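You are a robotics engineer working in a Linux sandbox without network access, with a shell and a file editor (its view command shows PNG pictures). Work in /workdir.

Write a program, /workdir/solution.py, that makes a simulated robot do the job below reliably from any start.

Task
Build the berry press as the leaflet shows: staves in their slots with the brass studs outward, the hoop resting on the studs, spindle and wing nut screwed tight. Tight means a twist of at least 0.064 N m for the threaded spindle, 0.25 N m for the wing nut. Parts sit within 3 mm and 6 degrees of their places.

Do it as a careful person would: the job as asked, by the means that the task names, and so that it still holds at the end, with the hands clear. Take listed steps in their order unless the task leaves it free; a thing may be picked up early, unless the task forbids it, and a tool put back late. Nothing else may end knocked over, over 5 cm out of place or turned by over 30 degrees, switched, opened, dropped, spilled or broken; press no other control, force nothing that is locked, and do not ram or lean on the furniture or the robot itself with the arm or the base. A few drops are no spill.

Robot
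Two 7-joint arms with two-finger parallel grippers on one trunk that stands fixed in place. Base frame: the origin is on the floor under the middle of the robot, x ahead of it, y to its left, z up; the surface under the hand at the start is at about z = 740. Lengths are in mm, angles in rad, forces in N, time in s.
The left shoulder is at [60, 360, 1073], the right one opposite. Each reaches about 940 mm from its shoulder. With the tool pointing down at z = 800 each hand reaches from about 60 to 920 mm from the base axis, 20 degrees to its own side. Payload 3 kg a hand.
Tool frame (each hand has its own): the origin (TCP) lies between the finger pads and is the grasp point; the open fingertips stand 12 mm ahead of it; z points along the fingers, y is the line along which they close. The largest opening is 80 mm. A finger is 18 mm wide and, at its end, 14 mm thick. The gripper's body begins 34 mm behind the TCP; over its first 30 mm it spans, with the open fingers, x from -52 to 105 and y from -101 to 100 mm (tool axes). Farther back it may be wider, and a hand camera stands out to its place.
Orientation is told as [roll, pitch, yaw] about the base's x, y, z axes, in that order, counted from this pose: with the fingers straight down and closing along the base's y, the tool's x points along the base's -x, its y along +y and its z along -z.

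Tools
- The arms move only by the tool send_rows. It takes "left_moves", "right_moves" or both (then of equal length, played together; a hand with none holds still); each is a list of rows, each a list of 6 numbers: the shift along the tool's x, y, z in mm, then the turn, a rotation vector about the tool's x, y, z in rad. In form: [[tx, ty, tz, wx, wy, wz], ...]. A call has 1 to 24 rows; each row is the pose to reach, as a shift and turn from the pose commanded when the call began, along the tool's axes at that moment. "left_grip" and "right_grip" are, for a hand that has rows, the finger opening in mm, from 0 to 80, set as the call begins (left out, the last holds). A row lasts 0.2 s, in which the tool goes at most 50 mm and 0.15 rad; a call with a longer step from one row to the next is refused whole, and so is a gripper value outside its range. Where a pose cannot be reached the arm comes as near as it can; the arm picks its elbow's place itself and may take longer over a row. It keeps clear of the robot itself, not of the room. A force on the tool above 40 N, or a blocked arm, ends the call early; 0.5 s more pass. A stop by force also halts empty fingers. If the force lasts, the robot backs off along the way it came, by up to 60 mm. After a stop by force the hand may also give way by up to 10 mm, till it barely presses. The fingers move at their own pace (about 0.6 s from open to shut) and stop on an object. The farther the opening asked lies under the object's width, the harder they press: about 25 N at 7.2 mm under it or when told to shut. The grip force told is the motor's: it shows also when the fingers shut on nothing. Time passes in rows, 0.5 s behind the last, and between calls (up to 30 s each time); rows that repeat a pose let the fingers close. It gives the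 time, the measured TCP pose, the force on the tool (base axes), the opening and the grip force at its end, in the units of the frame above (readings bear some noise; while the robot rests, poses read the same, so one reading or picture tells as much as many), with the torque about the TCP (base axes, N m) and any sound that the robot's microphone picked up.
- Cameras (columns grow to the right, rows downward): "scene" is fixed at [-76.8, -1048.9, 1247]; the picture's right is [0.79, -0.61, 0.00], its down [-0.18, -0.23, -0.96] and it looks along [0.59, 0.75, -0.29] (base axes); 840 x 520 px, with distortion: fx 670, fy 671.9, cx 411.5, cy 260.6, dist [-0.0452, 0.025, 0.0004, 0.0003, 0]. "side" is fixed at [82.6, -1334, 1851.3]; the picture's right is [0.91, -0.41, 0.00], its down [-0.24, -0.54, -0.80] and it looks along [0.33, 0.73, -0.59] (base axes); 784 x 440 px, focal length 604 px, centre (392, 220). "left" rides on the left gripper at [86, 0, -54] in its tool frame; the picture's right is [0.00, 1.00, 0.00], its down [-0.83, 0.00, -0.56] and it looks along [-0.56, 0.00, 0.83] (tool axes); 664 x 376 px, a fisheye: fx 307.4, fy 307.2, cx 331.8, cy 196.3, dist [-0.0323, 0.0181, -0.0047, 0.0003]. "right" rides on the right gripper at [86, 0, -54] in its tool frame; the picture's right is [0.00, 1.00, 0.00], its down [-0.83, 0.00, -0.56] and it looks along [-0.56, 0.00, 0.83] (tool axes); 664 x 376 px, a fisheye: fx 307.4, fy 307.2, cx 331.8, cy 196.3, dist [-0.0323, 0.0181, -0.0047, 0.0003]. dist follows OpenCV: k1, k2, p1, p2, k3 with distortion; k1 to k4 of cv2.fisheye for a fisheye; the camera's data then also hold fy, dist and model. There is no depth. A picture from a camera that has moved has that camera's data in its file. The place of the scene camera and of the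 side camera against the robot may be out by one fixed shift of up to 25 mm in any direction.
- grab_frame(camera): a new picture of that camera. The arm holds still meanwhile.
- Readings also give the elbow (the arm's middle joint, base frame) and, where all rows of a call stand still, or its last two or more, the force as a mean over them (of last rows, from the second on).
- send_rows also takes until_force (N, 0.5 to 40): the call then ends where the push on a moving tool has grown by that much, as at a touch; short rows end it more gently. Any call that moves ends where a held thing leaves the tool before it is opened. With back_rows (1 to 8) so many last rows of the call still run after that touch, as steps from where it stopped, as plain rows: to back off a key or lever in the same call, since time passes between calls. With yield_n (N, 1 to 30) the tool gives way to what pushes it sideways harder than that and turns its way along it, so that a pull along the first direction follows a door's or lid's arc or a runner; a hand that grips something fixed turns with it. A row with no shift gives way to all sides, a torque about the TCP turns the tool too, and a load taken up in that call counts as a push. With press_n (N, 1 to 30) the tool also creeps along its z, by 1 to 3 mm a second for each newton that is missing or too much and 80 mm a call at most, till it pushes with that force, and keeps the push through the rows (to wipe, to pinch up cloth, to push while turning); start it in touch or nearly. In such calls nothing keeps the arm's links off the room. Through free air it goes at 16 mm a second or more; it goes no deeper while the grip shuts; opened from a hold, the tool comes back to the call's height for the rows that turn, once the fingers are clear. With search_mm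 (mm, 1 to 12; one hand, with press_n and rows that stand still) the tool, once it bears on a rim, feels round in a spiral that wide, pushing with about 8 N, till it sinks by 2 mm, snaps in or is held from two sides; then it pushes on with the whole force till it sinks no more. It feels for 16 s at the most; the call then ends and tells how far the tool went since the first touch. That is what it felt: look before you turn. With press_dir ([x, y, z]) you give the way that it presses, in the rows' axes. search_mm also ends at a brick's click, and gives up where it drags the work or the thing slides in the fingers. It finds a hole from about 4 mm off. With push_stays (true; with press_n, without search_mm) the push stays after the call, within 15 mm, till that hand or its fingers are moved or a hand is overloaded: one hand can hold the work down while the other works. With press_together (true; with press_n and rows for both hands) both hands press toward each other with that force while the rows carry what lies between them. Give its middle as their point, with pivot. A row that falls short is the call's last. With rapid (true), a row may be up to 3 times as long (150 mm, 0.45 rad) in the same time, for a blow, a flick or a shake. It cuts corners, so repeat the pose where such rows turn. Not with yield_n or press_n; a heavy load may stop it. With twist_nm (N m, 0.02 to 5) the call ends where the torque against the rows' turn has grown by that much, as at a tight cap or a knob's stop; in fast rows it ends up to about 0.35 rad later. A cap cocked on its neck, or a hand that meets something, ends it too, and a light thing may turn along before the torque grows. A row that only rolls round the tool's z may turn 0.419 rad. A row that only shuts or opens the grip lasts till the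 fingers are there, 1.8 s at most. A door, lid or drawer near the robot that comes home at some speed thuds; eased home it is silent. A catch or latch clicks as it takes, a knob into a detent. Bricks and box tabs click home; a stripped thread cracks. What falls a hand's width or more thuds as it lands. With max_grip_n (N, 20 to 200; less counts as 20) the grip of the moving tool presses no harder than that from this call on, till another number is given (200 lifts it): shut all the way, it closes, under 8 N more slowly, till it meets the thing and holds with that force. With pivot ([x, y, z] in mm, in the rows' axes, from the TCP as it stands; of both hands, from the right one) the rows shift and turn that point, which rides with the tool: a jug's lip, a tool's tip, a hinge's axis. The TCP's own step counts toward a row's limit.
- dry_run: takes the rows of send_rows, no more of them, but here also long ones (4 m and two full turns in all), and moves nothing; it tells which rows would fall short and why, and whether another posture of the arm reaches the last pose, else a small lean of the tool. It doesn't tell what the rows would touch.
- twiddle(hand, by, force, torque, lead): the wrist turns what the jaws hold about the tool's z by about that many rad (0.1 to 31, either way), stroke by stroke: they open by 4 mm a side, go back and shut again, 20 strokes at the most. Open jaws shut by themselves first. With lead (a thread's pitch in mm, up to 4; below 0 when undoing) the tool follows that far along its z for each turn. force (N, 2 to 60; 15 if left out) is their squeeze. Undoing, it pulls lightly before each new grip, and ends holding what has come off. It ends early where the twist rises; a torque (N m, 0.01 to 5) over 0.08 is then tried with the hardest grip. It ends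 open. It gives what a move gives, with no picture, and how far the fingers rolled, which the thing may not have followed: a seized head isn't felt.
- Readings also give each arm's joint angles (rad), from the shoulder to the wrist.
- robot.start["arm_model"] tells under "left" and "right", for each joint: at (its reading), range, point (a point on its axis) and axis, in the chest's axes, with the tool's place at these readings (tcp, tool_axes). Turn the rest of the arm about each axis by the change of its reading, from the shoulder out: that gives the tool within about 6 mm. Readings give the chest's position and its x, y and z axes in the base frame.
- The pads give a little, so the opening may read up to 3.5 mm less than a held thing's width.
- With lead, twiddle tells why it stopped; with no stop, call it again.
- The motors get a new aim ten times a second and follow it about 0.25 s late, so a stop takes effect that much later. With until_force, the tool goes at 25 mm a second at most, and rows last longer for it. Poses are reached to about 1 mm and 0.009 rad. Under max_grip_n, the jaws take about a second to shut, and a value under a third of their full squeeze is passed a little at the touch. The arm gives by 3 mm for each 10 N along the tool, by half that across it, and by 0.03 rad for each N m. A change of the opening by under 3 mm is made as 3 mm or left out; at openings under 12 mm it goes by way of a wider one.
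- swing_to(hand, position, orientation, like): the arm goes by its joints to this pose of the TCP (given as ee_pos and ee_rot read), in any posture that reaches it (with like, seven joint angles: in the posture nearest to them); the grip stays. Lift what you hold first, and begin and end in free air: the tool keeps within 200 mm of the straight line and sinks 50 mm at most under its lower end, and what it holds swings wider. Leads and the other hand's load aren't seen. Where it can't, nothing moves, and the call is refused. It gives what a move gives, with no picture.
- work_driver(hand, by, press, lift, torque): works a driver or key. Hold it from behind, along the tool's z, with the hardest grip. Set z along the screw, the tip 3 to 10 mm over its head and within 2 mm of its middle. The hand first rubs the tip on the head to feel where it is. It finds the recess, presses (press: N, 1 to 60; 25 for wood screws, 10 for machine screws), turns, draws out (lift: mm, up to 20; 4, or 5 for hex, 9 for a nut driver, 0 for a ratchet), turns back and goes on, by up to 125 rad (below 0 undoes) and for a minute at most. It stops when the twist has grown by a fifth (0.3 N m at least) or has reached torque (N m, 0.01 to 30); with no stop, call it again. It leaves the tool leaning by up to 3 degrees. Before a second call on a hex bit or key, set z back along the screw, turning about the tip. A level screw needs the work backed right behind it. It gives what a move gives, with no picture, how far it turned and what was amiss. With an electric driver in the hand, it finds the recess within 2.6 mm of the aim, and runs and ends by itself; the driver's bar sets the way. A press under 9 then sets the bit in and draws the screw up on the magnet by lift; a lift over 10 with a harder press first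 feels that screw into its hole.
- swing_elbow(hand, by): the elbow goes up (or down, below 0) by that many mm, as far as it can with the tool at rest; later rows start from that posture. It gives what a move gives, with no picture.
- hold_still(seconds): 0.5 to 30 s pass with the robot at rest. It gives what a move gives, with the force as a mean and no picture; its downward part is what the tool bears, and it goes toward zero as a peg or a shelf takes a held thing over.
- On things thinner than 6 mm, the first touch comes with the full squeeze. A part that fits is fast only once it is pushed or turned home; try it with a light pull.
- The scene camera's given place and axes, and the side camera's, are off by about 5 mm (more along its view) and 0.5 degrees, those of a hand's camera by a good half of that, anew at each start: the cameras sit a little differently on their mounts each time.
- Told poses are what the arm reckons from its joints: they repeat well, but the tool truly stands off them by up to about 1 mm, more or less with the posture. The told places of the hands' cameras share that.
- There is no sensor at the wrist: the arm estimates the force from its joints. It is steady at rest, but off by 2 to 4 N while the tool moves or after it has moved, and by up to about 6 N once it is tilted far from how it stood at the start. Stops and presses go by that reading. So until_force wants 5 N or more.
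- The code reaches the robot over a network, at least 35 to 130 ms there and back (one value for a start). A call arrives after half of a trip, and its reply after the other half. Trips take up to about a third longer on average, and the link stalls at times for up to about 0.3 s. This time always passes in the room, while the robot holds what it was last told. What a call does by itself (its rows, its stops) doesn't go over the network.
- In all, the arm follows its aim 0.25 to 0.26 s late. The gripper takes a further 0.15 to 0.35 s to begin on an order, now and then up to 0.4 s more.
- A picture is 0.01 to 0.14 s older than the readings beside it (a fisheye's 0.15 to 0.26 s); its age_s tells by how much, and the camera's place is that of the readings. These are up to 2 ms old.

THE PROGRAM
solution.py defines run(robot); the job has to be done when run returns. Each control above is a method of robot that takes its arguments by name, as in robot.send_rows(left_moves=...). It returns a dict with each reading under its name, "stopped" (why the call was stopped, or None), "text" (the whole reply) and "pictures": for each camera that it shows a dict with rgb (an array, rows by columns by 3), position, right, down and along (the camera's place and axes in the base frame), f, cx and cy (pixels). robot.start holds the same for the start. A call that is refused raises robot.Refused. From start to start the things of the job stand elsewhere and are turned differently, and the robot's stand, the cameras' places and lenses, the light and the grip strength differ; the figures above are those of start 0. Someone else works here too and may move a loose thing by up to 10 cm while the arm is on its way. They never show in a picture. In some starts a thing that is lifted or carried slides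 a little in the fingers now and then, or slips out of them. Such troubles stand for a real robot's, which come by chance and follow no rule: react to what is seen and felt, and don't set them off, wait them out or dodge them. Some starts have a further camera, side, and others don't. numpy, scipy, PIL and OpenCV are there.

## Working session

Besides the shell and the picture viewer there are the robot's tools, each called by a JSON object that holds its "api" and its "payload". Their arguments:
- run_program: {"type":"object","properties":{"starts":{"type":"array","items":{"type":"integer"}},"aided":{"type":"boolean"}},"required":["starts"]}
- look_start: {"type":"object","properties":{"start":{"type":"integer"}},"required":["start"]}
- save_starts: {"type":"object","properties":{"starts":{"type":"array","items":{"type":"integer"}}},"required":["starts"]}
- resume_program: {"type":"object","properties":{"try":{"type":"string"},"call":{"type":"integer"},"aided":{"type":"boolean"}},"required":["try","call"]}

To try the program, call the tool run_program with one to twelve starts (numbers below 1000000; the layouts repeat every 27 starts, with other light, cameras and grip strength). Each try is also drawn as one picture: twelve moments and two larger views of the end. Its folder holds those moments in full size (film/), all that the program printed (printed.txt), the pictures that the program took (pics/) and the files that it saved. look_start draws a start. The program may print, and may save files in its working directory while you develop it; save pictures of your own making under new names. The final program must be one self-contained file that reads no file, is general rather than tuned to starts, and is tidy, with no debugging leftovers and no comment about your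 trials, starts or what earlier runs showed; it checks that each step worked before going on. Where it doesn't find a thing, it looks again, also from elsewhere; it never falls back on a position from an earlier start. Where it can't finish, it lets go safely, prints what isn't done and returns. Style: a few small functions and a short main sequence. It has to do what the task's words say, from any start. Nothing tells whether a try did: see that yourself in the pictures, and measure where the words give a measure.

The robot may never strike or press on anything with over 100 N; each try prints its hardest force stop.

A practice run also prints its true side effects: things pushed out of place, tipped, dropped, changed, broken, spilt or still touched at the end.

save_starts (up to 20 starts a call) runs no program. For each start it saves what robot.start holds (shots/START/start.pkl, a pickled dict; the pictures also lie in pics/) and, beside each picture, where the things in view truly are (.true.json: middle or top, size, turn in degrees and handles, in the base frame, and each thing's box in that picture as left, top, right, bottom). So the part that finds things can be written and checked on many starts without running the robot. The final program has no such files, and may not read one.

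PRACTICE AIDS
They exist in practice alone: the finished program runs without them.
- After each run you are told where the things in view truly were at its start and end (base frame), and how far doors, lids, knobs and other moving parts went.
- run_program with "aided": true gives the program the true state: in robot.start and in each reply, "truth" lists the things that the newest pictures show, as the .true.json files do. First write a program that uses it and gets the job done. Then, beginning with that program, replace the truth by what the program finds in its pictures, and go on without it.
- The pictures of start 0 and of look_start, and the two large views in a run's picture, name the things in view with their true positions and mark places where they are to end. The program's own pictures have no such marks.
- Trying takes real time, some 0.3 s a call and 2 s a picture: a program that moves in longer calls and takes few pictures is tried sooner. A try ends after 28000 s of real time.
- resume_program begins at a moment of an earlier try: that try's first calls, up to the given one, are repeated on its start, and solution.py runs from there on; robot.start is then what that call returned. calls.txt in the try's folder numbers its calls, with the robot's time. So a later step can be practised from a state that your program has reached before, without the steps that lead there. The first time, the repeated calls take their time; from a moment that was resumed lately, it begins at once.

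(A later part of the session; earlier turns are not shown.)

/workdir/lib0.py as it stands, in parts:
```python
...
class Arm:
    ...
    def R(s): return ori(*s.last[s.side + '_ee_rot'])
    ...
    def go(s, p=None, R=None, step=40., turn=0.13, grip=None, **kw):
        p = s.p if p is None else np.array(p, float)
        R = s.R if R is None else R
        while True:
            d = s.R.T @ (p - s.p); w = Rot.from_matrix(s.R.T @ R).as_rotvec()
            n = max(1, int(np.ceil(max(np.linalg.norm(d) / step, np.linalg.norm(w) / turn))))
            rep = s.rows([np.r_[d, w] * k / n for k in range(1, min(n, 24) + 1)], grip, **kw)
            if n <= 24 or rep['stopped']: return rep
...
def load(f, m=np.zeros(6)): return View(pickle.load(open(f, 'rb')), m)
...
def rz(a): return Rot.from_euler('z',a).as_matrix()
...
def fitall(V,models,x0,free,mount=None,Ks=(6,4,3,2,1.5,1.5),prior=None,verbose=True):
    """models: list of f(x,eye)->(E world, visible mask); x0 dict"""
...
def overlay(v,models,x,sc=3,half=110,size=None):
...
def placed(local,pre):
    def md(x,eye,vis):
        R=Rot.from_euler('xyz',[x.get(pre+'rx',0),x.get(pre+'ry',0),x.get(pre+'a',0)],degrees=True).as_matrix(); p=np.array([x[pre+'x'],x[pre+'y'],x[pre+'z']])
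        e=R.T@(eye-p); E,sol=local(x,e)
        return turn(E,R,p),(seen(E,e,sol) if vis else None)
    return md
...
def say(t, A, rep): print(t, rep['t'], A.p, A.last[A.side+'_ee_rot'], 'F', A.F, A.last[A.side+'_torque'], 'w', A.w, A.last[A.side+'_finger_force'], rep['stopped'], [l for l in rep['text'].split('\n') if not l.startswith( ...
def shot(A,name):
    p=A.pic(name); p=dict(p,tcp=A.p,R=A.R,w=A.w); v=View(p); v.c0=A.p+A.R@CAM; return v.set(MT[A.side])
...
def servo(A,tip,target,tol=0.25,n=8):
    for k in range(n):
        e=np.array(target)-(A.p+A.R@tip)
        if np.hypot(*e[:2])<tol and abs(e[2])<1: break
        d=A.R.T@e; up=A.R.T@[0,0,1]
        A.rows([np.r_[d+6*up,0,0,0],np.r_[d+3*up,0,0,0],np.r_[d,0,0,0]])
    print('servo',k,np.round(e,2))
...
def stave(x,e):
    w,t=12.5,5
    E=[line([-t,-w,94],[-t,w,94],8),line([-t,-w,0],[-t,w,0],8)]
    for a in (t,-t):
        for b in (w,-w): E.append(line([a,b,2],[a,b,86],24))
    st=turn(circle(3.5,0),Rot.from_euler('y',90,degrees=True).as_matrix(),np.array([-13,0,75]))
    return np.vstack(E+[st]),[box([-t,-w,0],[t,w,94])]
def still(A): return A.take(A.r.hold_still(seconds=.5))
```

```bash
cd /workdir; cat eng0.py e4head.py; cat exp7.py; cat show.py
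```

```text
from vis0 import *
from scipy.ndimage import map_coordinates
np.set_printoptions(precision=3, suppress=True, linewidth=170)
def circle(r,z,n=None):
    n=n or (30 if r<17.3 else 60 if r<33 else 120); a=np.arange(n)*2*np.pi/n
    return np.c_[r*np.cos(a),r*np.sin(a),np.full(n,z),-np.sin(a),np.cos(a),0*a]
def line(a,b,n):
    a,b=np.array(a,float),np.array(b,float); t=(np.arange(n)+1.)/(n+1); t=0.08+0.84*t
    return np.c_[a+t[:,None]*(b-a),np.tile((b-a)/np.linalg.norm(b-a),(n,1))]
def loop(pts,n):
    return np.vstack([line(a,b,n) for a,b in zip(pts,pts[1:]+pts[:1])])
def flank(r,z0,z1,eye,n=8):
    d=np.hypot(*eye[:2]); a=np.arctan2(eye[1],eye[0]); b=np.arccos(min(1,r/d))
    return np.vstack([line([r*np.cos(a+s*b),r*np.sin(a+s*b),z0],[r*np.cos(a+s*b),r*np.sin(a+s*b),z1],n) for s in (1,-1)])
def rz(a): return Rot.from_euler('z',a).as_matrix()
def turn(E,R,p=0): return np.c_[E[:,:3]@R.T+p,E[:,3:]@R.T]
def tube(r0,r1,z0,z1,m=0.25):
    return lambda X:(lambda r:(r>r0+m*(r0>0)-1e-6)&(r<r1-m)&(X[...,2]>z0+m)&(X[...,2]<z1-m))(np.hypot(X[...,0],X[...,1]))
def box(lo,hi,m=0.25):
    return lambda X:((X>np.array(lo)+m)&(X<np.array(hi)-m)).all(-1)
STEP=np.r_[np.arange(0.6,12,0.8),np.arange(12,130,2.)]
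def seen(E,eye,solids):
    d=eye-E[:,:3]; d/=np.linalg.norm(d,axis=1)[:,None]
    X=E[:,None,:3]+d[:,None]*STEP[:,None]
    return ~np.any([s(X).any(1) for s in solids],0)
def prep(v):
    if not hasattr(v,'img'):
        v.img=cv2.GaussianBlur((v.rgb.astype(np.float32)/255)**2.2,(0,0),0.6)
def edges(v,E,K):
    prep(v)
    uv=v.proj(E[:,:3]); t=v.proj(E[:,:3]+E[:,3:]*.1)-uv; t/=np.linalg.norm(t,axis=1)[:,None]+1e-12
    n=np.c_[-t[:,1],t[:,0]]; s=np.arange(-K-1,K+1.01,0.25)
    pr=0
    for b in (-1.5,0,1.5):
        G=(uv[:,None]+n[:,None]*s[:,None]+b*t[:,None]).astype(np.float32)
        pr=pr+cv2.remap(v.img,G[...,0],G[...,1],cv2.INTER_CUBIC)/3
    g=np.linalg.norm((pr[:,4:]-pr[:,:-4])/np.sqrt(np.maximum(pr.mean(1,keepdims=True),0)+.003),axis=2)*110; s=s[2:-2]
    pk=(g[:,1:-1]>=g[:,:-2])&(g[:,1:-1]>g[:,2:])
    sc=np.where(pk,np.minimum(g[:,1:-1],12)*np.exp(-.5*(s[1:-1]/(0.7*K))**2),0)
    i=sc.argmax(1)+1; j=np.arange(len(i)); a,b,c=g[j,i-1],g[j,i],g[j,i+1]
    off=s[i]+0.25*np.clip(0.5*(a-c)/(a-2*b+c-1e-9),-1,1)
    ok=(sc.max(1)>0)&(b>2.5)&(uv[:,0]>30)&(uv[:,0]<634)&(uv[:,1]>4)&(uv[:,1]<371)&(np.hypot(uv[:,0]-332,uv[:,1]-188)<325)
    return uv+n*off[:,None],n,ok*np.clip(b/10,0,1)
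def fingers(v):
    # mask test for finger pixels in tool frame
    w=v.pic.get('w',80)/2; R=v.pic['R']; p=v.pic['tcp']
    def f(X):
        q=(X-p)@R; y=abs(q[...,1])-w
        return ((abs(q[...,0])<12)&(y>-2)&(y<18+np.clip(-q[...,2],0,12))&(q[...,2]<14))|((q[...,2]<-32)&(q[...,0]<36))
    return f
def fitall(V,models,x0,free,mount=None,Ks=(6,4,3,2,1.5,1.5),prior=None,verbose=True):
    """models: list of f(x,eye)->(E world, visible mask); x0 dict"""
    x=dict(x0); m=np.zeros(6) if mount is None else np.array(mount,float)
    def un(a):
        y=dict(x); y.update(zip(free,a))
        if 'm0' in y:
            for v in V: v.set(np.array([y['m%d'%i] for i in range(6)])*[1,1,1,.003,.003,.003])
        return y
    for K in Ks:
        un([x[k] for k in free]); obs=[]
        for v in V:
            for md in models:
                E,vis=md(x,v.c,True)
                d=v.c-E[:,:3]; X=E[:,None,:3]+d[:,None]*np.linspace(0.01,.9,80)[:,None]
                vis=vis&~fingers(v)(X).any(1)
                q,n,w=edges(v,E,K); w=w*vis; k=w>0
                if k.sum()>3: obs.append((v,md,k,q[k],n[k],w[k]))
        def res(a):
            y=un(a)
            return np.concatenate([((v.proj(md(y,v.c,False)[0][k,:3])-q)*n).sum(1)*np.sqrt(w) for v,md,k,q,n,w in obs]+[[(y[k]-x0[k])*0.02 for k in free]])
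        r=least_squares(res,[x[k] for k in free],loss='cauchy',f_scale=K/4,max_nfev=8)
        x=un(r.x)
    if verbose:
        sd=np.sqrt(np.diag(np.linalg.inv(r.jac.T@r.jac)))*0.4
        print(' '.join('%s=%.2f(%.2f)'%(k,x[k],s) for k,s in zip(free,sd)),'med',np.median(abs(r.fun)).round(3),len(r.fun))
    return x
def overlay(v,models,x,sc=3,half=110,size=None):
    Es=[]
    for md in models:
        E,vis=md(x,v.c,True); Es.append(E[vis])
    uv=v.proj(np.vstack(Es)[:,:3]); c=(uv.min(0)+uv.max(0))/2; half=max((uv.max(0)-uv.min(0)).max()/2+12,25)
    S=size or 480; sc=S/2/half
    M=np.array([[-sc,0,S/2+sc*c[0]],[0,-sc,S/2+sc*c[1]]])
    im=cv2.warpAffine(v.rgb[:,:,::-1],M,(S,S),flags=cv2.INTER_CUBIC)
    im=np.clip(im.astype(float)*min(2,230/np.percentile(im,98)),0,255).astype(np.uint8)
    for p in uv@M[:,:2].T+M[:,2]: cv2.circle(im,(int(p[0]*16),int(p[1]*16)),14,(0,255,0),-1,cv2.LINE_AA,4)
    return im
def sheet(ims,out,n=3):
    ims=list(ims)
    while len(ims)%n: ims.append(ims[0]*0)
    cv2.imwrite(out,np.vstack([np.hstack(ims[i:i+n]) for i in range(0,len(ims),n)]))
def placed(local,pre):
    def md(x,eye,vis):
        R=Rot.from_euler('xyz',[x.get(pre+'rx',0),x.get(pre+'ry',0),x.get(pre+'a',0)],degrees=True).as_matrix(); p=np.array([x[pre+'x'],x[pre+'y'],x[pre+'z']])
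        e=R.T@(eye-p); E,sol=local(x,e)
        return turn(E,R,p),(seen(E,e,sol) if vis else None)
    return md
def pan(x,e):
    E=[circle(85.7,54),circle(81.8,54),circle(61.8,52.2),circle(41.4,52.2),circle(6.4,33.3)]
    a,b,w=45.5,56.4,13
    for k in range(10):
        E.append(turn(loop([[a,-w,52.2],[b,-w,52.2],[b,w,52.2],[a,w,52.2]],4),rz(np.radians(18+36*k))))
    return np.vstack(E),[tube(81.8,85.7,20,54),tube(41.4,45.5,20,52.2),tube(56.4,61.8,20,52.2)]
MT={'right':np.array([6.53,-.54,10.07,-.0066,.004,-.0022]),'left':np.array([2.53,1.6,.94,.0035,-.0026,.0004])}
def say(t, A, rep): print(t, rep['t'], A.p, A.last[A.side+'_ee_rot'], 'F', A.F, A.last[A.side+'_torque'], 'w', A.w, A.last[A.side+'_finger_force'], rep['stopped'], [l for l in rep['text'].split('\n') if not l.startswith(('left_','right_','chest','t:')) and 'joints allow' not in l])
def shot(A,name):
    p=A.pic(name); p=dict(p,tcp=A.p,R=A.R,w=A.w); v=View(p); v.c0=A.p+A.R@CAM; return v.set(MT[A.side])
def findpan(A,name,x=659.5,y=-50.5,a=-2):
    v=shot(A,name)
    X=fitall([v],[placed(pan,'P')],dict(Px=x,Py=y,Pz=740,Pa=a),['Px','Py','Pz','Pa'])
    return np.array([X['Px'],X['Py'],X['Pz']]),X['Pa']
def servo(A,tip,target,tol=0.25,n=8):
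    for k in range(n):
        e=np.array(target)-(A.p+A.R@tip)
        if np.hypot(*e[:2])<tol and abs(e[2])<1: break
        d=A.R.T@e; up=A.R.T@[0,0,1]
        A.rows([np.r_[d+6*up,0,0,0],np.r_[d+3*up,0,0,0],np.r_[d,0,0,0]])
    print('servo',k,np.round(e,2))
def rod(x,e):
    return np.vstack([circle(4.5,168),circle(6,166.5),circle(6,1.5),flank(5.9,0,168,e,40)]),[tube(0,6,0,168)]
def strainer(x,e):
    return np.vstack([circle(40.5,2.8),circle(11,22),circle(6.7,22),flank(11,2.8,22,e)]),[tube(6.7,40.5,0,2.8),tube(6.7,11,0,22)]
def stave(x,e):
    w,t=12.5,5
    E=[line([-t,-w,94],[-t,w,94],8),line([-t,-w,0],[-t,w,0],8)]
    for a in (t,-t):
        for b in (w,-w): E.append(line([a,b,2],[a,b,86],24))
    st=turn(circle(3.5,0),Rot.from_euler('y',90,degrees=True).as_matrix(),np.array([-13,0,75]))
    return np.vstack(E+[st]),[box([-t,-w,0],[t,w,94])]
def still(A): return A.take(A.r.hold_still(seconds=.5))
def run(robot):
    R = Arm(robot, 'right'); L = Arm(robot, 'left'); Rm=oriy(0)
    R.go(R.p+[0,0,50],Rm,grip=40); still(R)
    c,a=findpan(R,'pan0')
    v=load('pan0.pkl'); v.c0=R.p+R.R@CAM; v.set(MT['right'])
    X=fitall([v],[placed(rod,'s')],dict(sx=c[0],sy=c[1],sz=761.6,srx=0,sry=0),['sx','sy','sz'])
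    s=np.array([835.2,-231.6,0])
    R.go(s+[0,0,970],Rm); R.go(s+[0,0,800],Rm,grip=40); say('dn',R,R.go(s+[0,0,766.5],Rm,step=15))
    say('grip',R,R.rows([[0]*6],grip=0)); say('up',R,R.go(s+[0,0,970],Rm)); R.go(c+[0,0,215],Rm); still(R)
    v=shot(R,'st0'); p=R.p+[0,0,-16.5]
    X=fitall([v],[placed(strainer,'s')],dict(sx=p[0],sy=p[1],sz=p[2],srx=0,sry=0),['sx','sy','sz','srx','sry'])
    tip=R.R.T@(np.array([X['sx'],X['sy'],X['sz']])-R.p); print('tip',tip)
    servo(R,tip,c+[0,0,193])
    say('down',R,R.go(R.p+[0,0,-47],until_force=7)); still(R); shot(R,'st1')
    say('open',R,R.rows([[0]*6]*3,grip=40)); R.go(R.p+[0,0,70]); still(R); shot(R,'st2')
    R.go([600,-350,1000],Rm)
    s=np.array([612.5,105.2,0])
    L.go(s+[0,0,900],Rm,grip=38); say('dn',L,L.go(s+[0,0,849],Rm,step=15)); shot(L,'v0')
    say('grip',L,L.rows([[0]*6],grip=0)); say('up',L,L.go(s+[0,0,900],Rm,step=15)); L.go(s+[0,0,980],Rm); still(L); shot(L,'v1')
    yaw=np.radians(a-18); Rm=oriy(yaw); u=-rz(yaw)[:,0]
    L.go(c+51*u+[0,0,240],Rm); L.go(c+51*u+[0,0,165],Rm); still(L)
    c,a=findpan(L,'pan1')
import pickle,sys,cv2,numpy as np,glob
# show.py out ncol scale files...
out,n,sc=sys.argv[1],int(sys.argv[2]),float(sys.argv[3])
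ims=[]
for f in sys.argv[4:]:
    im=pickle.load(open(f,'rb'))['rgb'][:,:,::-1] if f.endswith('pkl') else cv2.imread(f)
    if im.shape[1]==664: im=im[::-1,::-1]
    if ims: im=cv2.resize(im,ims[0].shape[1::-1],interpolation=cv2.INTER_CUBIC)
    else: im=cv2.resize(im,None,fx=sc,fy=sc,interpolation=cv2.INTER_CUBIC if sc>1 else cv2.INTER_AREA)
    cv2.putText(im,f.split('/')[-1],(5,18),0,0.6,(0,255,255),1)
    ims.append(im)
while len(ims)%n: ims.append(ims[0]*0)
cv2.imwrite(out,np.vstack([np.hstack(ims[i:i+n]) for i in range(0,len(ims),n)]))
```

View /workdir/start0/pics/000_scene.png

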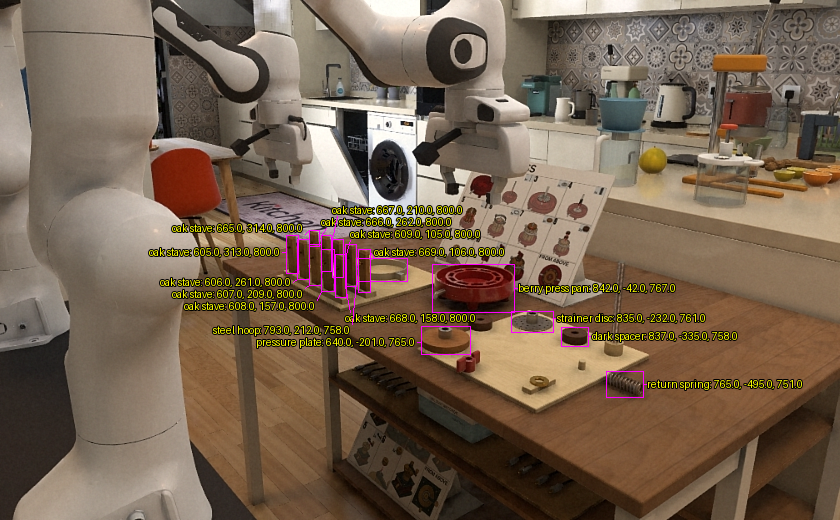

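```bash
cd /workdir; python3 show.py v/a.png 2 1.2 shots/0/pics/*left.png shots/0/pics/*right.png shots/6/pics/*left.png shots/6/pics/*right.png shots/16/pics/*left.png shots/16/pics/*right.png; ls shots/0 shots/0/pics; cat summ.py; python3 summ.py | head -80
```

```text
shots/0:
pics
start.pkl

shots/0/pics:
000_left.json
000_left.png
000_left.true.json
000_right.json
000_right.png
000_right.true.json
000_scene.json
000_scene.png
000_scene.true.json
000_side.json
000_side.png
000_side.true.json
import json,glob,pickle,sys
for s in range(40):
    things={}
    try: st=pickle.load(open(f'shots/{s}/start.pkl','rb'))
    except: continue
    for f in glob.glob(f'shots/{s}/pics/*.true.json'):
        for t in json.load(open(f))['things']:
            things[(t['name'],tuple(t['centre']))]=t
    print('==',s,list(st['pictures']),st['left_ee_pos'],st['right_ee_pos'],st['chest position'], st['pictures']['scene']['position'])
    n=0
    for (nm,c),t in things.items():
        if nm=='oak stave':
            n+=1
            if n>1: continue
        print('  ',nm,c,t['size'],t['yaw'],t['tilt'],t['foot_top_z'])
    print('   staves',n)
== 0 ['scene', 'right', 'left', 'side'] [551.3, 221.3, 1008.9] [612.0, -293.0, 1046.1] [0.1, 0.1, 1073.0] [  -76.8 -1048.9  1247. ]
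   berry press pan (842.0, -42.0, 767.0) [172.0, 203.0, 54.0] -90.0 0 [740.0, 794.0]
   oak stave (605.0, 313.0, 800.0) [25.0, 18.0, 100.0] -89.0 0 [750.0, 850.0]
   steel hoop (793.0, 212.0, 758.0) [166.0, 124.0, 16.0] -89.0 0 [750.0, 766.0]
   strainer disc (835.0, -232.0, 761.0) [81.0, 81.0, 22.0] -89.0 0 [750.0, 772.0]
   return spring (765.0, -495.0, 751.0) [23.0, 23.0, 56.0] 4.0 90 [736.0, 765.0]
   pressure plate (640.0, -201.0, 765.0) [89.0, 89.0, 30.0] -32.0 0 [750.0, 780.0]
   dark spacer (837.0, -335.0, 758.0) [46.0, 46.0, 16.0] -89.0 0 [750.0, 766.0]
   staves 10
== 1 ['scene', 'right', 'left', 'side'] [602.2, 292.2, 1016.5] [633.6, -172.3, 1018.1] [-0.2, 0.1, 1073.0] [ 395.2 1163.2 1229.8]
   berry press pan (822.0, 50.0, 767.0) [172.0, 203.0, 54.0] 77.0 0 [740.0, 794.0]
   oak stave (607.0, 420.0, 800.0) [25.0, 18.0, 100.0] -91.0 0 [750.0, 850.0]
   steel hoop (792.0, 314.0, 758.0) [166.0, 124.0, 16.0] -91.0 0 [750.0, 766.0]
   strainer disc (822.0, -131.0, 761.0) [81.0, 81.0, 22.0] -91.0 0 [750.0, 772.0]
   return spring (622.0, -240.0, 778.0) [23.0, 23.0, 56.0] -104.0 0 [750.0, 806.0]
   pressure plate (702.0, -132.0, 765.0) [89.0, 89.0, 30.0] -91.0 0 [750.0, 780.0]
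   dark spacer (821.0, -234.0, 758.0) [46.0, 46.0, 16.0] -91.0 0 [750.0, 766.0]
   staves 10
== 2 ['scene', 'right', 'left', 'side'] [497.5, 233.7, 1005.9] [653.7, -229.0, 1010.1] [-0.1, -0.0, 1072.9] [ 147.1 -726.3 1081.8]
   berry press pan (844.0, 11.0, 767.0) [172.0, 203.0, 54.0] 91.0 0 [740.0, 794.0]
   oak stave (613.0, 365.0, 800.0) [25.0, 18.0, 100.0] -89.0 0 [750.0, 850.0]
   steel hoop (801.0, 265.0, 758.0) [166.0, 124.0, 16.0] -89.0 0 [750.0, 766.0]
   strainer disc (834.0, -149.0, 761.0) [81.0, 81.0, 22.0] 4.0 0 [750.0, 772.0]
   return spring (737.0, -446.0, 751.0) [23.0, 23.0, 56.0] 180.0 90 [736.0, 765.0]
   pressure plate (727.0, -184.0, 765.0) [89.0, 89.0, 30.0] -89.0 0 [750.0, 780.0]
   dark spacer (798.0, -426.0, 753.0) [46.0, 46.0, 16.0] 124.0 14 [738.0, 768.0]
   staves 10
== 3 ['scene', 'right', 'left', 'side'] [454.0, 265.6, 1102.0] [607.9, -228.2, 1034.2] [-0.1, 0.1, 1072.9] [ 375.   763.3 1165.6]
   berry press pan (840.0, 7.0, 767.0) [172.0, 203.0, 54.0] -94.0 0 [740.0, 794.0]
   oak stave (638.0, 377.0, 800.0) [25.0, 18.0, 100.0] -91.0 0 [750.0, 850.0]
   steel hoop (822.0, 269.0, 758.0) [166.0, 124.0, 16.0] -91.0 0 [750.0, 766.0]
   strainer disc (846.0, -177.0, 761.0) [81.0, 81.0, 22.0] -91.0 0 [750.0, 772.0]
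   return spring (757.0, -377.0, 778.0) [23.0, 23.0, 56.0] -160.0 0 [750.0, 806.0]
   pressure plate (726.0, -176.0, 765.0) [89.0, 89.0, 30.0] -91.0 0 [750.0, 780.0]
   dark spacer (844.0, -280.0, 758.0) [46.0, 46.0, 16.0] -91.0 0 [750.0, 766.0]
   staves 10
== 4 ['scene', 'right', 'left', 'side'] [343.5, 669.4, 1007.1] [517.5, -224.0, 1098.1] [0.1, -0.1, 1072.9] [ 602.9 1166.4 1183.5]
   berry press pan (791.0, 60.0, 767.0) [172.0, 203.0, 54.0] -90.0 0 [740.0, 794.0]
   oak stave (650.0, 420.0, 800.0) [25.0, 18.0, 100.0] -91.0 0 [750.0, 850.0]
   steel hoop (834.0, 314.0, 758.0) [166.0, 124.0, 16.0] -91.0 0 [750.0, 766.0]
   strainer disc (850.0, -99.0, 761.0) [81.0, 81.0, 22.0] 13.0 0 [750.0, 772.0]
   return spring (657.0, -173.0, 778.0) [23.0, 23.0, 56.0] -95.0 0 [750.0, 806.0]
   pressure plate (744.0, -132.0, 765.0) [89.0, 89.0, 30.0] -91.0 0 [750.0, 780.0]
   dark spacer (862.0, -235.0, 758.0) [46.0, 46.0, 16.0] -91.0 0 [750.0, 766.0]
   staves 10
== 5 ['scene', 'right', 'left', 'side'] [409.3, 593.5, 1068.7] [558.4, -309.0, 1017.3] [-0.1, 0.1, 1072.9] [-199.4 -943.8 1487.3]
   berry press pan (812.0, -104.0, 767.0) [172.0, 203.0, 54.0] -99.0 0 [740.0, 794.0]
   oak stave (607.0, 262.0, 800.0) [25.0, 18.0, 100.0] -89.0 0 [750.0, 850.0]
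   steel hoop (795.0, 163.0, 758.0) [166.0, 124.0, 16.0] -89.0 0 [750.0, 766.0]
   strainer disc (841.0, -281.0, 761.0) [81.0, 81.0, 22.0] -89.0 0 [750.0, 772.0]
   return spring (640.0, -260.0, 778.0) [23.0, 23.0, 56.0] -42.0 0 [750.0, 806.0]
   pressure plate (721.0, -286.0, 765.0) [89.0, 89.0, 30.0] -89.0 0 [750.0, 780.0]
   dark spacer (843.0, -384.0, 758.0) [46.0, 46.0, 16.0] -89.0 0 [750.0, 766.0]
   staves 10
== 6 ['scene', 'right', 'left', 'side'] [533.4, 156.1, 1034.1] [577.7, -288.4, 1015.5] [-0.1, -0.0, 1073.1] [  99.9  978.1 1330.5]
   berry press pan (841.0, 0.0, 767.0) [172.0, 203.0, 54.0] -88.0 0 [740.0, 794.0]
   oak stave (639.0, 364.0, 800.0) [25.0, 18.0, 100.0] -92.0 0 [750.0, 850.0]
   steel hoop (822.0, 254.0, 758.0) [166.0, 124.0, 16.0] -92.0 0 [750.0, 766.0]
   strainer disc (844.0, -191.0, 761.0) [81.0, 81.0, 22.0] -92.0 0 [750.0, 772.0]
   return spring (559.0, -368.0, 751.0) [23.0, 23.0, 56.0] 86.0 90 [736.0, 765.0]
   pressure plate (724.0, -190.0, 765.0) [89.0, 89.0, 30.0] -92.0 0 [750.0, 780.0]
   dark spacer (841.0, -294.0, 758.0) [46.0, 46.0, 16.0] -92.0 0 [750.0, 766.0]
   staves 10
== 7 ['scene', 'right', 'left', 'side'] [561.9, 210.7, 1052.5] [514.2, -256.9, 1071.4] [0.1, -0.1, 1073.1] [ 364.3 -879.  1226.4]
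   berry press pan (833.0, -36.0, 767.0) [172.0, 203.0, 54.0] -92.0 0 [740.0, 794.0]
   oak stave (629.0, 321.0, 800.0) [25.0, 18.0, 100.0] -90.0 0 [750.0, 850.0]
   steel hoop (815.0, 215.0, 758.0) [166.0, 124.0, 16.0] -90.0 0 [750.0, 766.0]
   strainer disc (919.0, -242.0, 758.0) [81.0, 81.0, 22.0] 92.0 10 [740.0, 776.0]
   return spring (674.0, -492.0, 751.0) [23.0, 23.0, 56.0] -177.0 90 [736.0, 765.0]
   pressure plate (689.0, -202.0, 765.0) [89.0, 89.0, 30.0] 84.0 0 [750.0, 780.0]
   dark spacer (838.0, -474.0, 753.0) [46.0, 46.0, 16.0] -117.0 14 [738.0, 769.0]
   staves 10
== 8 ['scene', 'right', 'left', 'side'] [535.0, 99.7, 1027.5] [523.4, -415.4, 1100.7] [0.1, 0.1, 1073.1] [ 352.8 -879.  1186.4]
   berry press pan (809.0, -155.0, 767.0) [172.0, 203.0, 54.0] -88.0 0 [740.0, 794.0]
   oak stave (654.0, 227.0, 800.0) [25.0, 18.0, 100.0] -93.0 0 [750.0, 850.0]
   steel hoop (834.0, 113.0, 758.0) [166.0, 124.0, 16.0] -93.0 0 [750.0, 766.0]
   strainer disc (897.0, -312.0, 761.0) [81.0, 81.0, 22.0] 2.0 0 [750.0, 772.0]
   return spring (633.0, -403.0, 778.0) [23.0, 23.0, 56.0] -46.0 0 [750.0, 806.0]
   pressure plate (725.0, -329.0, 765.0) [89.0, 89.0, 30.0] -93.0 0 [750.0, 780.0]
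   dark spacer (839.0, -436.0, 758.0) [46.0, 46.0, 16.0] -93.0 0 [750.0, 766.0]Traceback (most recent call last):
  File "/workdir/summ.py", line 15, in <module>
    print('  ',nm,c,t['size'],t['yaw'],t['tilt'],t['foot_top_z'])
    ~~~~~^^^^^^^^^^^^^^^^^^^^^^^^^^^^^^^^^^^^^^^^^^^^^^^^^^^^^^^^
BrokenPipeError: [Errno 32] Broken pipe
```

View /workdir/v/a.png

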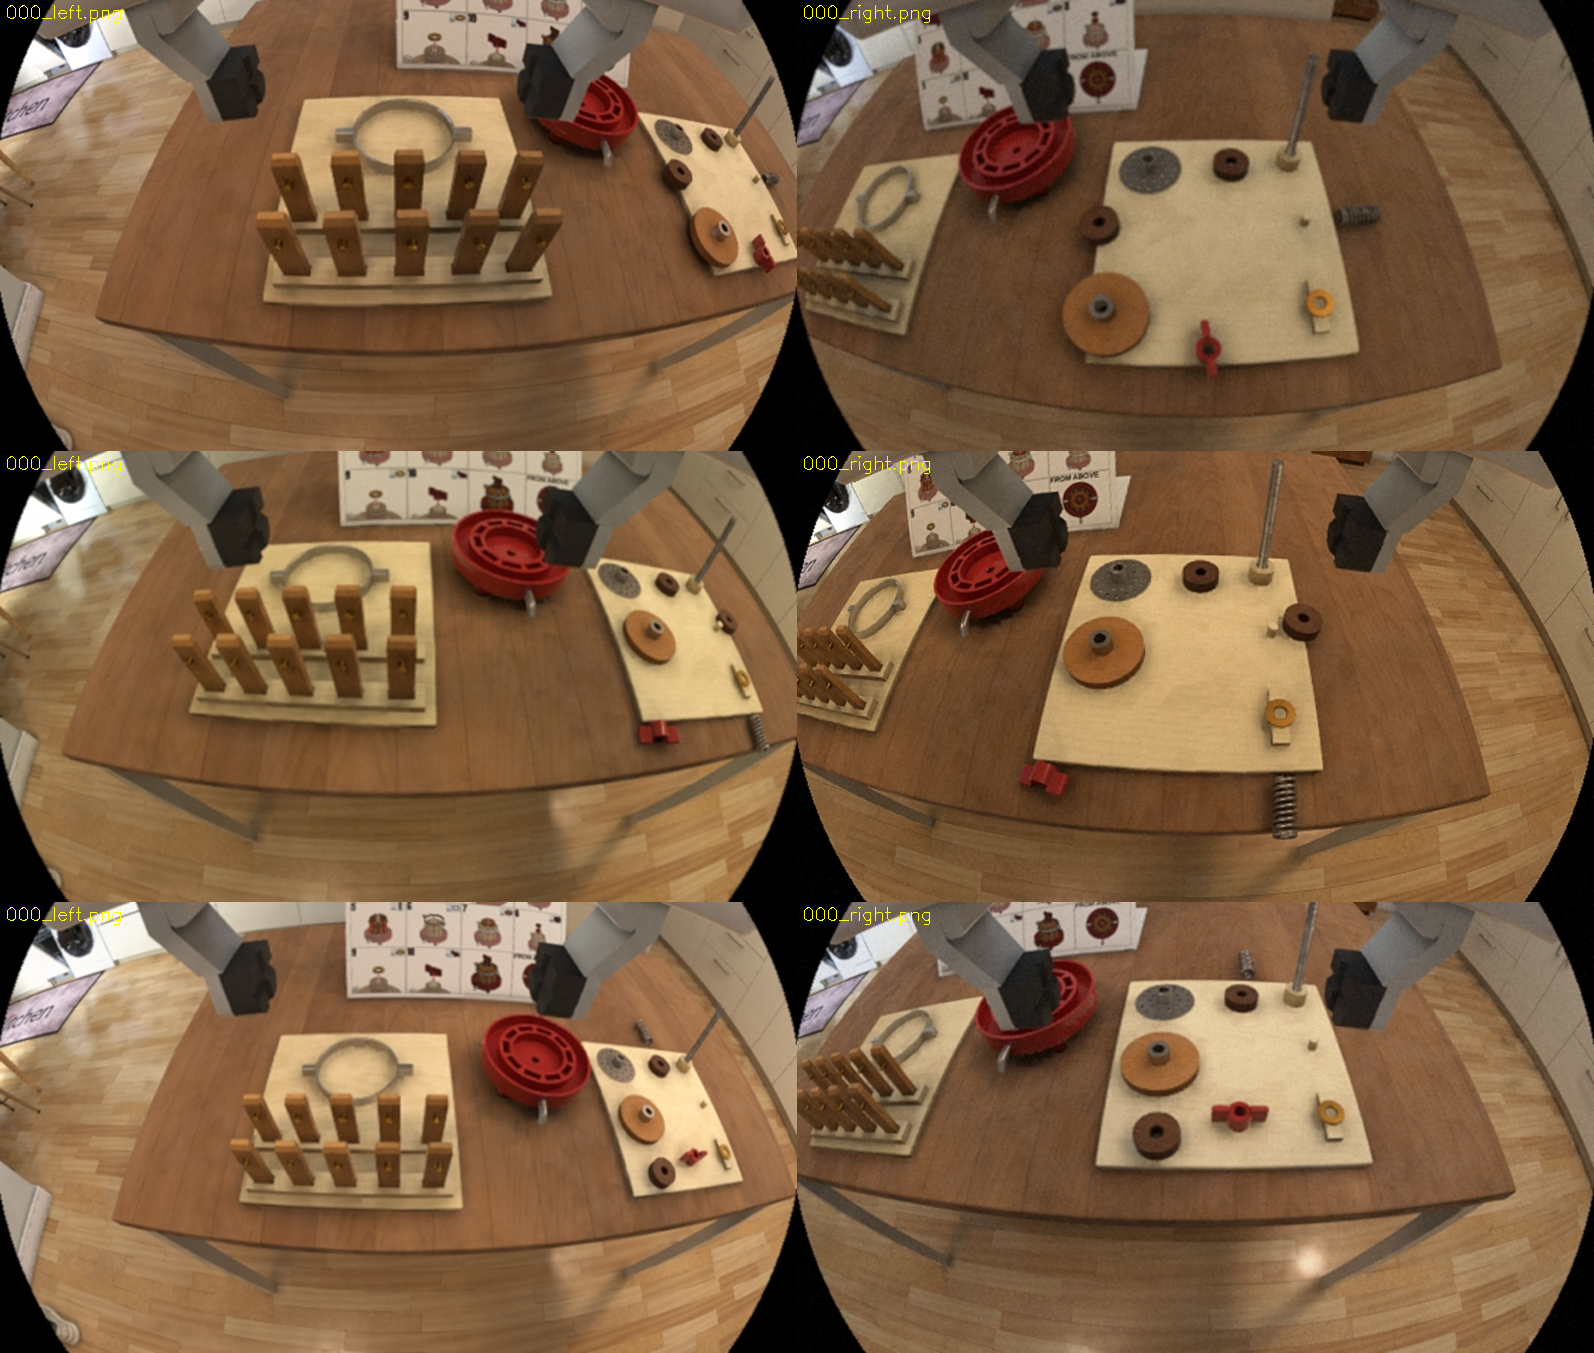

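```bash
cd /workdir; python3 - <<'E'
import json,glob,pickle,numpy as np
for s in range(27):
    things={}
    st=pickle.load(open(f'shots/{s}/start.pkl','rb'))
    for f in glob.glob(f'shots/{s}/pics/*.true.json'):
        for t in json.load(open(f))['things']:
            things[(t['name'],tuple(t['centre']))]=t
    o=[]
    S=np.array([c for (n,c) in things if n=='oak stave'])
    for (nm,c),t in things.items():
        if nm=='oak stave': continue
        o.append('%s(%d,%d,%d%s)'%(nm.split()[-1][:3] if 'strainer' not in nm else 'str',*c,' T%d'%t['tilt'] if t['tilt'] else '')+('y%d'%t['yaw'] if nm.split()[-1] in('pan','hoop') or t['tilt']>45 else ''))
    print(s,'stv x%d-%d y%d-%d'%(S[:,0].min(),S[:,0].max(),S[:,1].min(),S[:,1].max()),' '.join(o))
E
cat runs/010_start27/calls.txt | tail -12; python3 -c "
import pickle;s=pickle.load(open('/workdir/shots/0/start.pkl','rb'));print(s.keys());print(s['arm_model']['left'])"
```

```text
0 stv x605-669 y105-314 pan(842,-42,767)y-90 hoo(793,212,758)y-89 str(835,-232,761) spr(765,-495,751 T90)y4 pla(640,-201,765) spa(837,-335,758)
1 stv x605-667 y211-420 pan(822,50,767)y77 hoo(792,314,758)y-91 str(822,-131,761) spr(622,-240,778) pla(702,-132,765) spa(821,-234,758)
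2 stv x613-678 y157-366 pan(844,11,767)y91 hoo(801,265,758)y-89 str(834,-149,761) spr(737,-446,751 T90)y180 pla(727,-184,765) spa(798,-426,753 T14)
3 stv x633-698 y168-377 pan(840,7,767)y-94 hoo(822,269,758)y-91 str(846,-177,761) spr(757,-377,778) pla(726,-176,765) spa(844,-280,758)
4 stv x647-710 y211-420 pan(791,60,767)y-90 hoo(834,314,758)y-91 str(850,-99,761) spr(657,-173,778) pla(744,-132,765) spa(862,-235,758)
5 stv x607-672 y54-264 pan(812,-104,767)y-99 hoo(795,163,758)y-89 str(841,-281,761) spr(640,-260,778) pla(721,-286,765) spa(843,-384,758)
6 stv x633-699 y154-364 pan(841,0,767)y-88 hoo(822,254,758)y-92 str(844,-191,761) spr(559,-368,751 T90)y86 pla(724,-190,765) spa(841,-294,758)
7 stv x628-689 y112-321 pan(833,-36,767)y-92 hoo(815,215,758)y-90 str(919,-242,758 T10) spr(674,-492,751 T90)y-177 pla(689,-202,765) spa(838,-474,753 T14)
8 stv x643-714 y16-227 pan(809,-155,767)y-88 hoo(834,113,758)y-93 str(897,-312,761) spr(633,-403,778) pla(725,-329,765) spa(839,-436,758)
9 stv x614-675 y106-314 pan(812,-47,767)y-93 hoo(800,211,758)y-90 str(824,-210,761) spr(740,-459,778) pla(604,-214,765) spa(839,-337,758)
10 stv x653-724 y129-340 pan(818,-47,767)y-89 hoo(844,226,758)y-93 str(855,-220,761) spr(635,-324,778) pla(735,-216,765) spa(849,-323,758)
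11 stv x619-682 y107-316 pan(832,-51,767)y-100 hoo(807,209,758)y-91 str(881,-219,761) spr(679,-500,751 T90)y0 pla(653,-195,765) spa(834,-340,758)
12 stv x614-674 y211-419 pan(795,39,767)y-85 hoo(800,315,758)y-90 str(835,-130,761) spr(750,-315,778) pla(715,-132,765) spa(798,-376,753 T14)
13 stv x614-674 y211-419 pan(826,32,767)y-92 hoo(800,315,758)y-90 str(835,-130,761) spr(606,-245,778) pla(715,-132,765) spa(790,-375,753 T14)
14 stv x615-675 y104-312 pan(806,-35,767)y-89 hoo(801,208,758)y-90 str(832,-199,761) spr(776,-442,778) pla(715,-239,765) spa(835,-340,758)
15 stv x614-674 y111-319 pan(817,-39,767)y-93 hoo(800,215,758)y-90 str(898,-204,759 T13) spr(591,-365,778) pla(715,-232,765) spa(823,-474,753 T15)
16 stv x614-674 y161-369 pan(798,-4,767)y-97 hoo(800,265,758)y-90 str(835,-180,761) spr(938,-301,751 T90)y-90 pla(715,-182,765) spa(835,-283,758)
17 stv x640-706 y124-333 pan(825,-47,767)y-91 hoo(829,224,758)y-92 str(850,-222,761) spr(567,-254,751 T90)y91 pla(730,-220,765) spa(847,-325,758)
18 stv x611-676 y208-418 pan(796,43,767)y-94 hoo(800,309,758)y-91 str(824,-137,761) spr(733,-399,751 T90)y176 pla(590,-87,765) spa(821,-240,758)
19 stv x605-668 y196-405 pan(790,34,767)y-90 hoo(792,304,758)y-89 str(917,-140,757 T9) spr(762,-108,778) pla(581,-96,764 T12) spa(837,-244,758)
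20 stv x613-674 y303-511 pan(805,148,767)y-87 hoo(800,408,758)y-90 str(838,-36,761) spr(770,-296,751 T90)y-178 pla(615,15,765) spa(839,-139,758)
21 stv x618-684 y48-258 pan(820,-99,767)y-91 hoo(807,157,758)y-88 str(854,-287,761) spr(651,-398,778) pla(734,-292,765) spa(857,-390,758)
22 stv x643-708 y111-320 pan(814,-52,767)y-83 hoo(831,212,758)y-91 str(857,-234,761) spr(608,-423,778) pla(737,-233,765) spa(854,-337,758)
23 stv x632-692 y106-314 pan(830,-45,767)y-96 hoo(818,210,758)y-90 str(852,-235,761) spr(738,-190,778) pla(600,-177,763 T12) spa(852,-338,758)
24 stv x644-715 y10-221 pan(806,-159,767)y-90 hoo(836,107,758)y-93 str(847,-339,761) spr(701,-541,778) pla(620,-266,764 T13) spa(841,-442,758)
25 stv x611-673 y57-266 pan(825,-92,767)y-93 hoo(798,160,758)y-91 str(829,-285,761) spr(602,-420,778) pla(650,-221,764 T12) spa(828,-388,758)
26 stv x610-676 y3-212 pan(818,-156,767)y-84 hoo(799,112,758)y-88 str(847,-332,761) spr(561,-527,751 T90)y-84 pla(598,-306,765 T14) spa(850,-434,758)
116 247.2 s send_rows
117 248.5 s send_rows
118 248.6 s grab_frame
119 249.7 s send_rows
120 251.1 s send_rows
121 252.2 s send_rows
122 253.2 s hold_still
123 253.3 s grab_frame
124 254.6 s send_rows
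125 255.6 s send_rows
126 256.6 s hold_still
127 256.6 s grab_frame
dict_keys(['stopped', 'text', 't', 'left_ee_pos', 'left_ee_rot', 'left_force', 'left_torque', 'left_width', 'left_finger_force', 'left_joint angles', 'left_elbow', 'right_ee_pos', 'right_ee_rot', 'right_force', 'right_torque', 'right_width', 'right_finger_force', 'right_joint angles', 'right_elbow', 'chest position', 'chest axes', 'pictures', 'arm_model'])
{'at': [0.17959, -0.03508, 0.09512, 2.28132, 0.00401, 0.89553, 0.27122], 'range': [[-2.86234, 2.86234], [-1.72788, 1.72788], [-2.86234, 2.86234], [0.10472, 3.03687], [-2.86234, 2.86234], [-0.57596, 3.12414], [-3.64774, 2.07694]], 'point': [[60.0, 360.0, 0.0], [60.0, 360.0, 0.0], [49.1, 362.0, 315.8], [128.4, 339.6, 318.7], [466.7, 244.9, 143.0], [466.7, 244.9, 143.0], [551.4, 221.3, 36.0]], 'axis': [[0.0, 0.0, -1.0], [0.1787, 0.9839, 0.0], [0.0346, -0.0063, -0.9994], [0.2713, 0.9625, 0.0033], [-0.7517, 0.2097, 0.6252], [0.2688, 0.9632, 0.0002], [0.0001, -0.0002, 1.0]], 'slides': [False, False, False, False, False, False, False], 'tcp': [551.4, 221.3, -64.0], 'tool_axes': [[-1.0, 0.0009, 0.0001], [0.0009, 1.0, 0.0002], [-0.0001, 0.0002, -1.0]]}
```

```bash
cd /workdir; cat > exp8.py <<'E'
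def held(L,name):
    v=shot(L,name)
    c,a=CUR
    p=L.p-[0,0,99]; yaw=np.degrees(np.arctan2(-L.R[1,0],-L.R[0,0]))
    X=fitall([v],[placed(pan,'P')],dict(Px=c[0],Py=c[1],Pz=740,Pa=a),['Px','Py','Pz','Pa'])
    Y=fitall([v],[placed(stave2,'s')],dict(sx=p[0],sy=p[1],sz=p[2],sa=yaw,srx=0,sry=0),['sx','sy','sz','srx','sry','sa'])
    cv2.imwrite(name+'.png',overlay(v,[placed(pan,'P'),placed(stave2,'s')],{**X,**Y},size=900))
    return X,Y
def stave2(x,e):
    E,s=stave(x,e); E=E.copy(); return E,s
CUR=[np.array([659.5,-50.5,740]),-2]
def run(robot):
    L = Arm(robot, 'left')
    X,Y=held(L,'a0')
    c=np.array([X['Px'],X['Py'],X['Pz']]); u=-rz(np.radians(X['Pa']-18))[:,0]
    tip=L.R.T@(np.array([Y['sx'],Y['sy'],Y['sz']])-L.p); print('tip',tip)
    servo(L,tip,c+50.95*u+[0,0,57]); still(L)
    X,Y=held(L,'a1'); print('target',np.array([X['Px'],X['Py'],0])+50.95*u)
    say('down',L,L.go(L.p+[0,0,-30],step=5,until_force=7)); still(L)
    X,Y=held(L,'a2')
E
cat lib0.py exp8.py > solution.py; cat meas3.py | head -40
```

```text
from eng0 import *
src=open('meas2.py').read()
exec(open('meas1.py').read().split("if __name__")[0])
exec(src[src.index('def nut'):src.index('def uvw')])
x=pickle.load(open('x2.pkl','rb')); x.update(ri=42,s0=46,s1=57,sw=26)
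N,W,S,K=placed(nut,'n'),placed(washer,'w'),placed(spindle,'s'),placed(socket,'k')
x=fitall([V[i] for i in (0,3,5,9,10,11,13,14,15,18,20,21,22,23)],ms,x,['m%d'%i for i in range(6)]+'Px Py Pa px py tx ty dx dy R H Ri Ro ri h rh fl s0 s1 sw pR ph pr pi tR th tr ti dR di'.split(),Ks=(4,3,2,1.5))
m=np.array([x['m%d'%i] for i in range(6)])*[1,1,1,.003,.003,.003]
for v in V: v.set(m)
x=fitall([V[i] for i in (22,)],ms[:1],x,'Px Py Pa H Ri Ro ri h rh fl s0 s1 sw'.split(),Ks=(3,2,1.5,1.5))
x=fitall([V[i] for i in (9,10,11,12,13,14)],[N],x,'nx ny na nr ni nh na0 nb nt nz0 nz1'.split(),Ks=(3,2,2))
x=fitall([V[i] for i in (9,10,11,12,13,14)],[W],x,'wx wy wz wR wi wh'.split(),Ks=(3,2,2))
x=fitall([V[i] for i in (12,13,15,16,17,18)],[S,K],x,'sx sy srx sry sr sh kx ky kr kh ki'.split(),Ks=(3,2,2))
ims=[overlay(V[22],ms[:1],x,size=600)]
def stave(x,e):
    w,t,c,H=x['vw']/2,x['vt']/2,x['vc'],100
    E=[loop([[-t+c,-w,H],[t-c*x['vk'],-w,H],[t-c*x['vk'],w,H],[-t+c,w,H]],5),line([-t,-w,H-x['vd']],[-t,w,H-x['vd']],5)]
    for a in (t,-t):
        for b in (w,-w): E.append(line([a,b,14],[a,b,H-x['vd']],12))
    st=turn(circle(x['vs'],0),Rot.from_euler('y',90,degrees=True).as_matrix(),np.array([-t-x['vl'],0,x['vh']]))
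    return np.vstack(E+[st]),[box([-t,-w,0],[t,w,H-x['vd']])]
def hoop(x,e):
    E=[circle(x['hR'],16),circle(x['hr'],16),circle(x['hR'],0)]; S=[tube(x['hr'],x['hR'],0,16)]
    t=x['ht']/2
    for s in (1,-1):
        E.append(loop([[-t,s*x['hR'],x['he']],[t,s*x['hR'],x['he']],[t,s*x['hb'],x['he']],[-t,s*x['hb'],x['he']]],5))
        E.append(loop([[-t,s*x['hR'],x['hf']],[t,s*x['hR'],x['hf']],[t,s*x['hb'],x['hf']],[-t,s*x['hb'],x['hf']]],5))
        S.append(box([-t,min(s*62,s*83),0],[t,max(s*62,s*83),16]))
    return np.vstack(E),S
VL=[load(f,mL) for f in fs[24:]]
y=dict(vw=25,vt=10,vc=2,vk=0,vd=5,vs=3,vl=8,vh=72,hx=793,hy=212,hz=750,ha=1,hR=62,hr=59,ht=12,hb=83,he=16,hf=0)
for i in range(6): y['m%d'%i]=mL[i]/(1 if i<3 else .003)
M=[]
for j,(a,b) in enumerate([(605,313),(606,261),(607,209),(608,157),(609,105)]):
    y.update({f'{j}x':a+4,f'{j}y':b,f'{j}z':750,f'{j}a':1}); M.append(placed(stave,str(j)))
Hp=placed(hoop,'h')
y=fitall([VL[i] for i in (0,1,3,4,5,8,9,10,11)],M+[Hp],y,['m%d'%i for i in range(6)]+[f'{j}{c}' for j in range(5) for c in 'xy']+'vw vt vc vk vd vs vl vh hx hy ha hR hr ht hb he hf'.split(),Ks=(5,4,3,2,1.5))
pickle.dump((x,y),open('x3.pkl','wb'))
sheet(ims+[overlay(VL[8],M[2:3],y,size=600),overlay(VL[10],M[1:2],y,size=600),overlay(VL[11],M[:1],y,size=600),overlay(VL[9],[Hp],y,size=600),overlay(VL[11],[Hp],y,size=600)],'v/a.png')
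```

{"api": "resume_program", "payload": {"try": "010_start27", "call": 127}}

```text
start 27: the program ran to its end; ended at 266 s after 10 calls; force stops 0; side effects: bp stave4 is still touched; bp spindle is still touched; picture: runs/011_start27/film.png
truly, at the start (base frame, mm): berry press pan middle [842.0, -42.0, 767.0], turned -90.0 degrees; oak stave middle [605.0, 313.0, 800.0], turned -89.0 degrees; oak stave middle [606.0, 261.0, 800.0], turned -89.0 degrees; oak stave middle [607.0, 209.0, 800.0], turned -89.0 degrees; oak stave middle [608.0, 157.0, 800.0], turned -89.0 degrees; oak stave middle [609.0, 105.0, 800.0], turned -89.0 degrees; oak stave middle [665.0, 314.0, 800.0], turned -89.0 degrees; oak stave middle [666.0, 262.0, 800.0], turned -89.0 degrees; oak stave middle [667.0, 210.0, 800.0], turned -89.0 degrees; oak stave middle [668.0, 158.0, 800.0], turned -89.0 degrees; oak stave middle [669.0, 106.0, 800.0], turned -89.0 degrees; steel hoop middle [793.0, 212.0, 758.0], turned -89.0 degrees; strainer disc middle [835.0, -232.0, 761.0], turned -89.0 degrees; return spring middle [765.0, -495.0, 751.0], turned 4.0 degrees; pressure plate middle [640.0, -201.0, 765.0], turned -32.0 degrees; dark spacer middle [837.0, -335.0, 758.0], turned -89.0 degrees
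truly, at the end (base frame, mm): berry press pan middle [644.0, -51.0, 767.0], turned -92.0 degrees; oak stave middle [605.0, 313.0, 800.0], turned -89.0 degrees; oak stave middle [606.0, 261.0, 800.0], turned -89.0 degrees; oak stave middle [607.0, 209.0, 800.0], turned -89.0 degrees; oak stave middle [608.0, 157.0, 800.0], turned -89.0 degrees; oak stave middle [608.0, -32.0, 836.0], turned -109.0 degrees; oak stave middle [665.0, 314.0, 800.0], turned -89.0 degrees; oak stave middle [666.0, 262.0, 800.0], turned -89.0 degrees; oak stave middle [667.0, 210.0, 800.0], turned -89.0 degrees; oak stave middle [668.0, 158.0, 800.0], turned -89.0 degrees; oak stave middle [669.0, 106.0, 800.0], turned -89.0 degrees; steel hoop middle [793.0, 212.0, 758.0], turned -89.0 degrees; strainer disc middle [660.0, -52.0, 785.0], turned -89.0 degrees; return spring middle [765.0, -495.0, 751.0], turned 4.0 degrees; pressure plate middle [640.0, -201.0, 765.0], turned -32.0 degrees; dark spacer middle [837.0, -335.0, 758.0], turned -89.0 degrees
Px=659.83(0.04) Py=-51.34(0.03) Pz=740.08(0.06) Pa=-2.08(0.05) med 0.146 464
sx=612.47(0.17) sy=-33.49(0.12) sz=806.76(0.34) srx=-0.17(0.12) sry=-0.99(0.13) sa=-18.98(0.48) med 0.157 87
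tip [-1.618 -0.189 97.633]
servo 4 [-0.1  -0.06  0.02]
Px=659.71(0.04) Py=-51.41(0.03) Pz=739.83(0.06) Pa=-2.04(0.06) med 0.149 439
sx=609.96(0.18) sy=-32.85(0.12) sz=794.96(0.34) srx=-0.01(0.12) sry=1.64(0.16) sa=-18.19(0.55) med 0.179 87
target [611.855 -33.924   0.   ]
down 264.8 [610.8 -33.4 885.8] [0.002, -0.001, -0.349] F [ 0.4 -0.1  0.5] [0.07, -0.05, 0.12] w 24.1 40.2 stopped in row 4 (left hand): the force on the tool changed by as much as was asked; the commanded pose now lies on the row's line, as far along as the tool got ["stopped in row 4 (left hand): the force on the tool changed by as much as was asked; the commanded pose now lies on the row's line, as far along as the tool got"]
Px=659.62(0.04) Py=-51.11(0.03) Pz=739.87(0.06) Pa=-2.08(0.06) med 0.149 405
sx=609.56(0.24) sy=-32.67(0.15) sz=785.62(0.36) srx=-0.24(0.13) sry=2.31(0.23) sa=-20.22(0.68) med 0.224 85
```

```bash
cd /workdir; python3 show.py v/a.png 2 1 runs/011_start27/a1.png runs/011_start27/a2.png; python3 - <<'E'
import pickle,cv2,numpy as np
ims=[]
for n in ('a0','a1','a2'):
    im=pickle.load(open(f'/workdir/runs/011_start27/{n}.pkl','rb'))['rgb'][::-1,::-1,::-1]
    c=im[40:280,272:392]; c=cv2.resize(c,None,fx=4.5,fy=4.5,interpolation=cv2.INTER_CUBIC)
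    ims.append(np.clip(c*1.6,0,255).astype(np.uint8))
cv2.imwrite('/workdir/v/b.png',np.hstack(ims))
E
```

```text
(no output)
```

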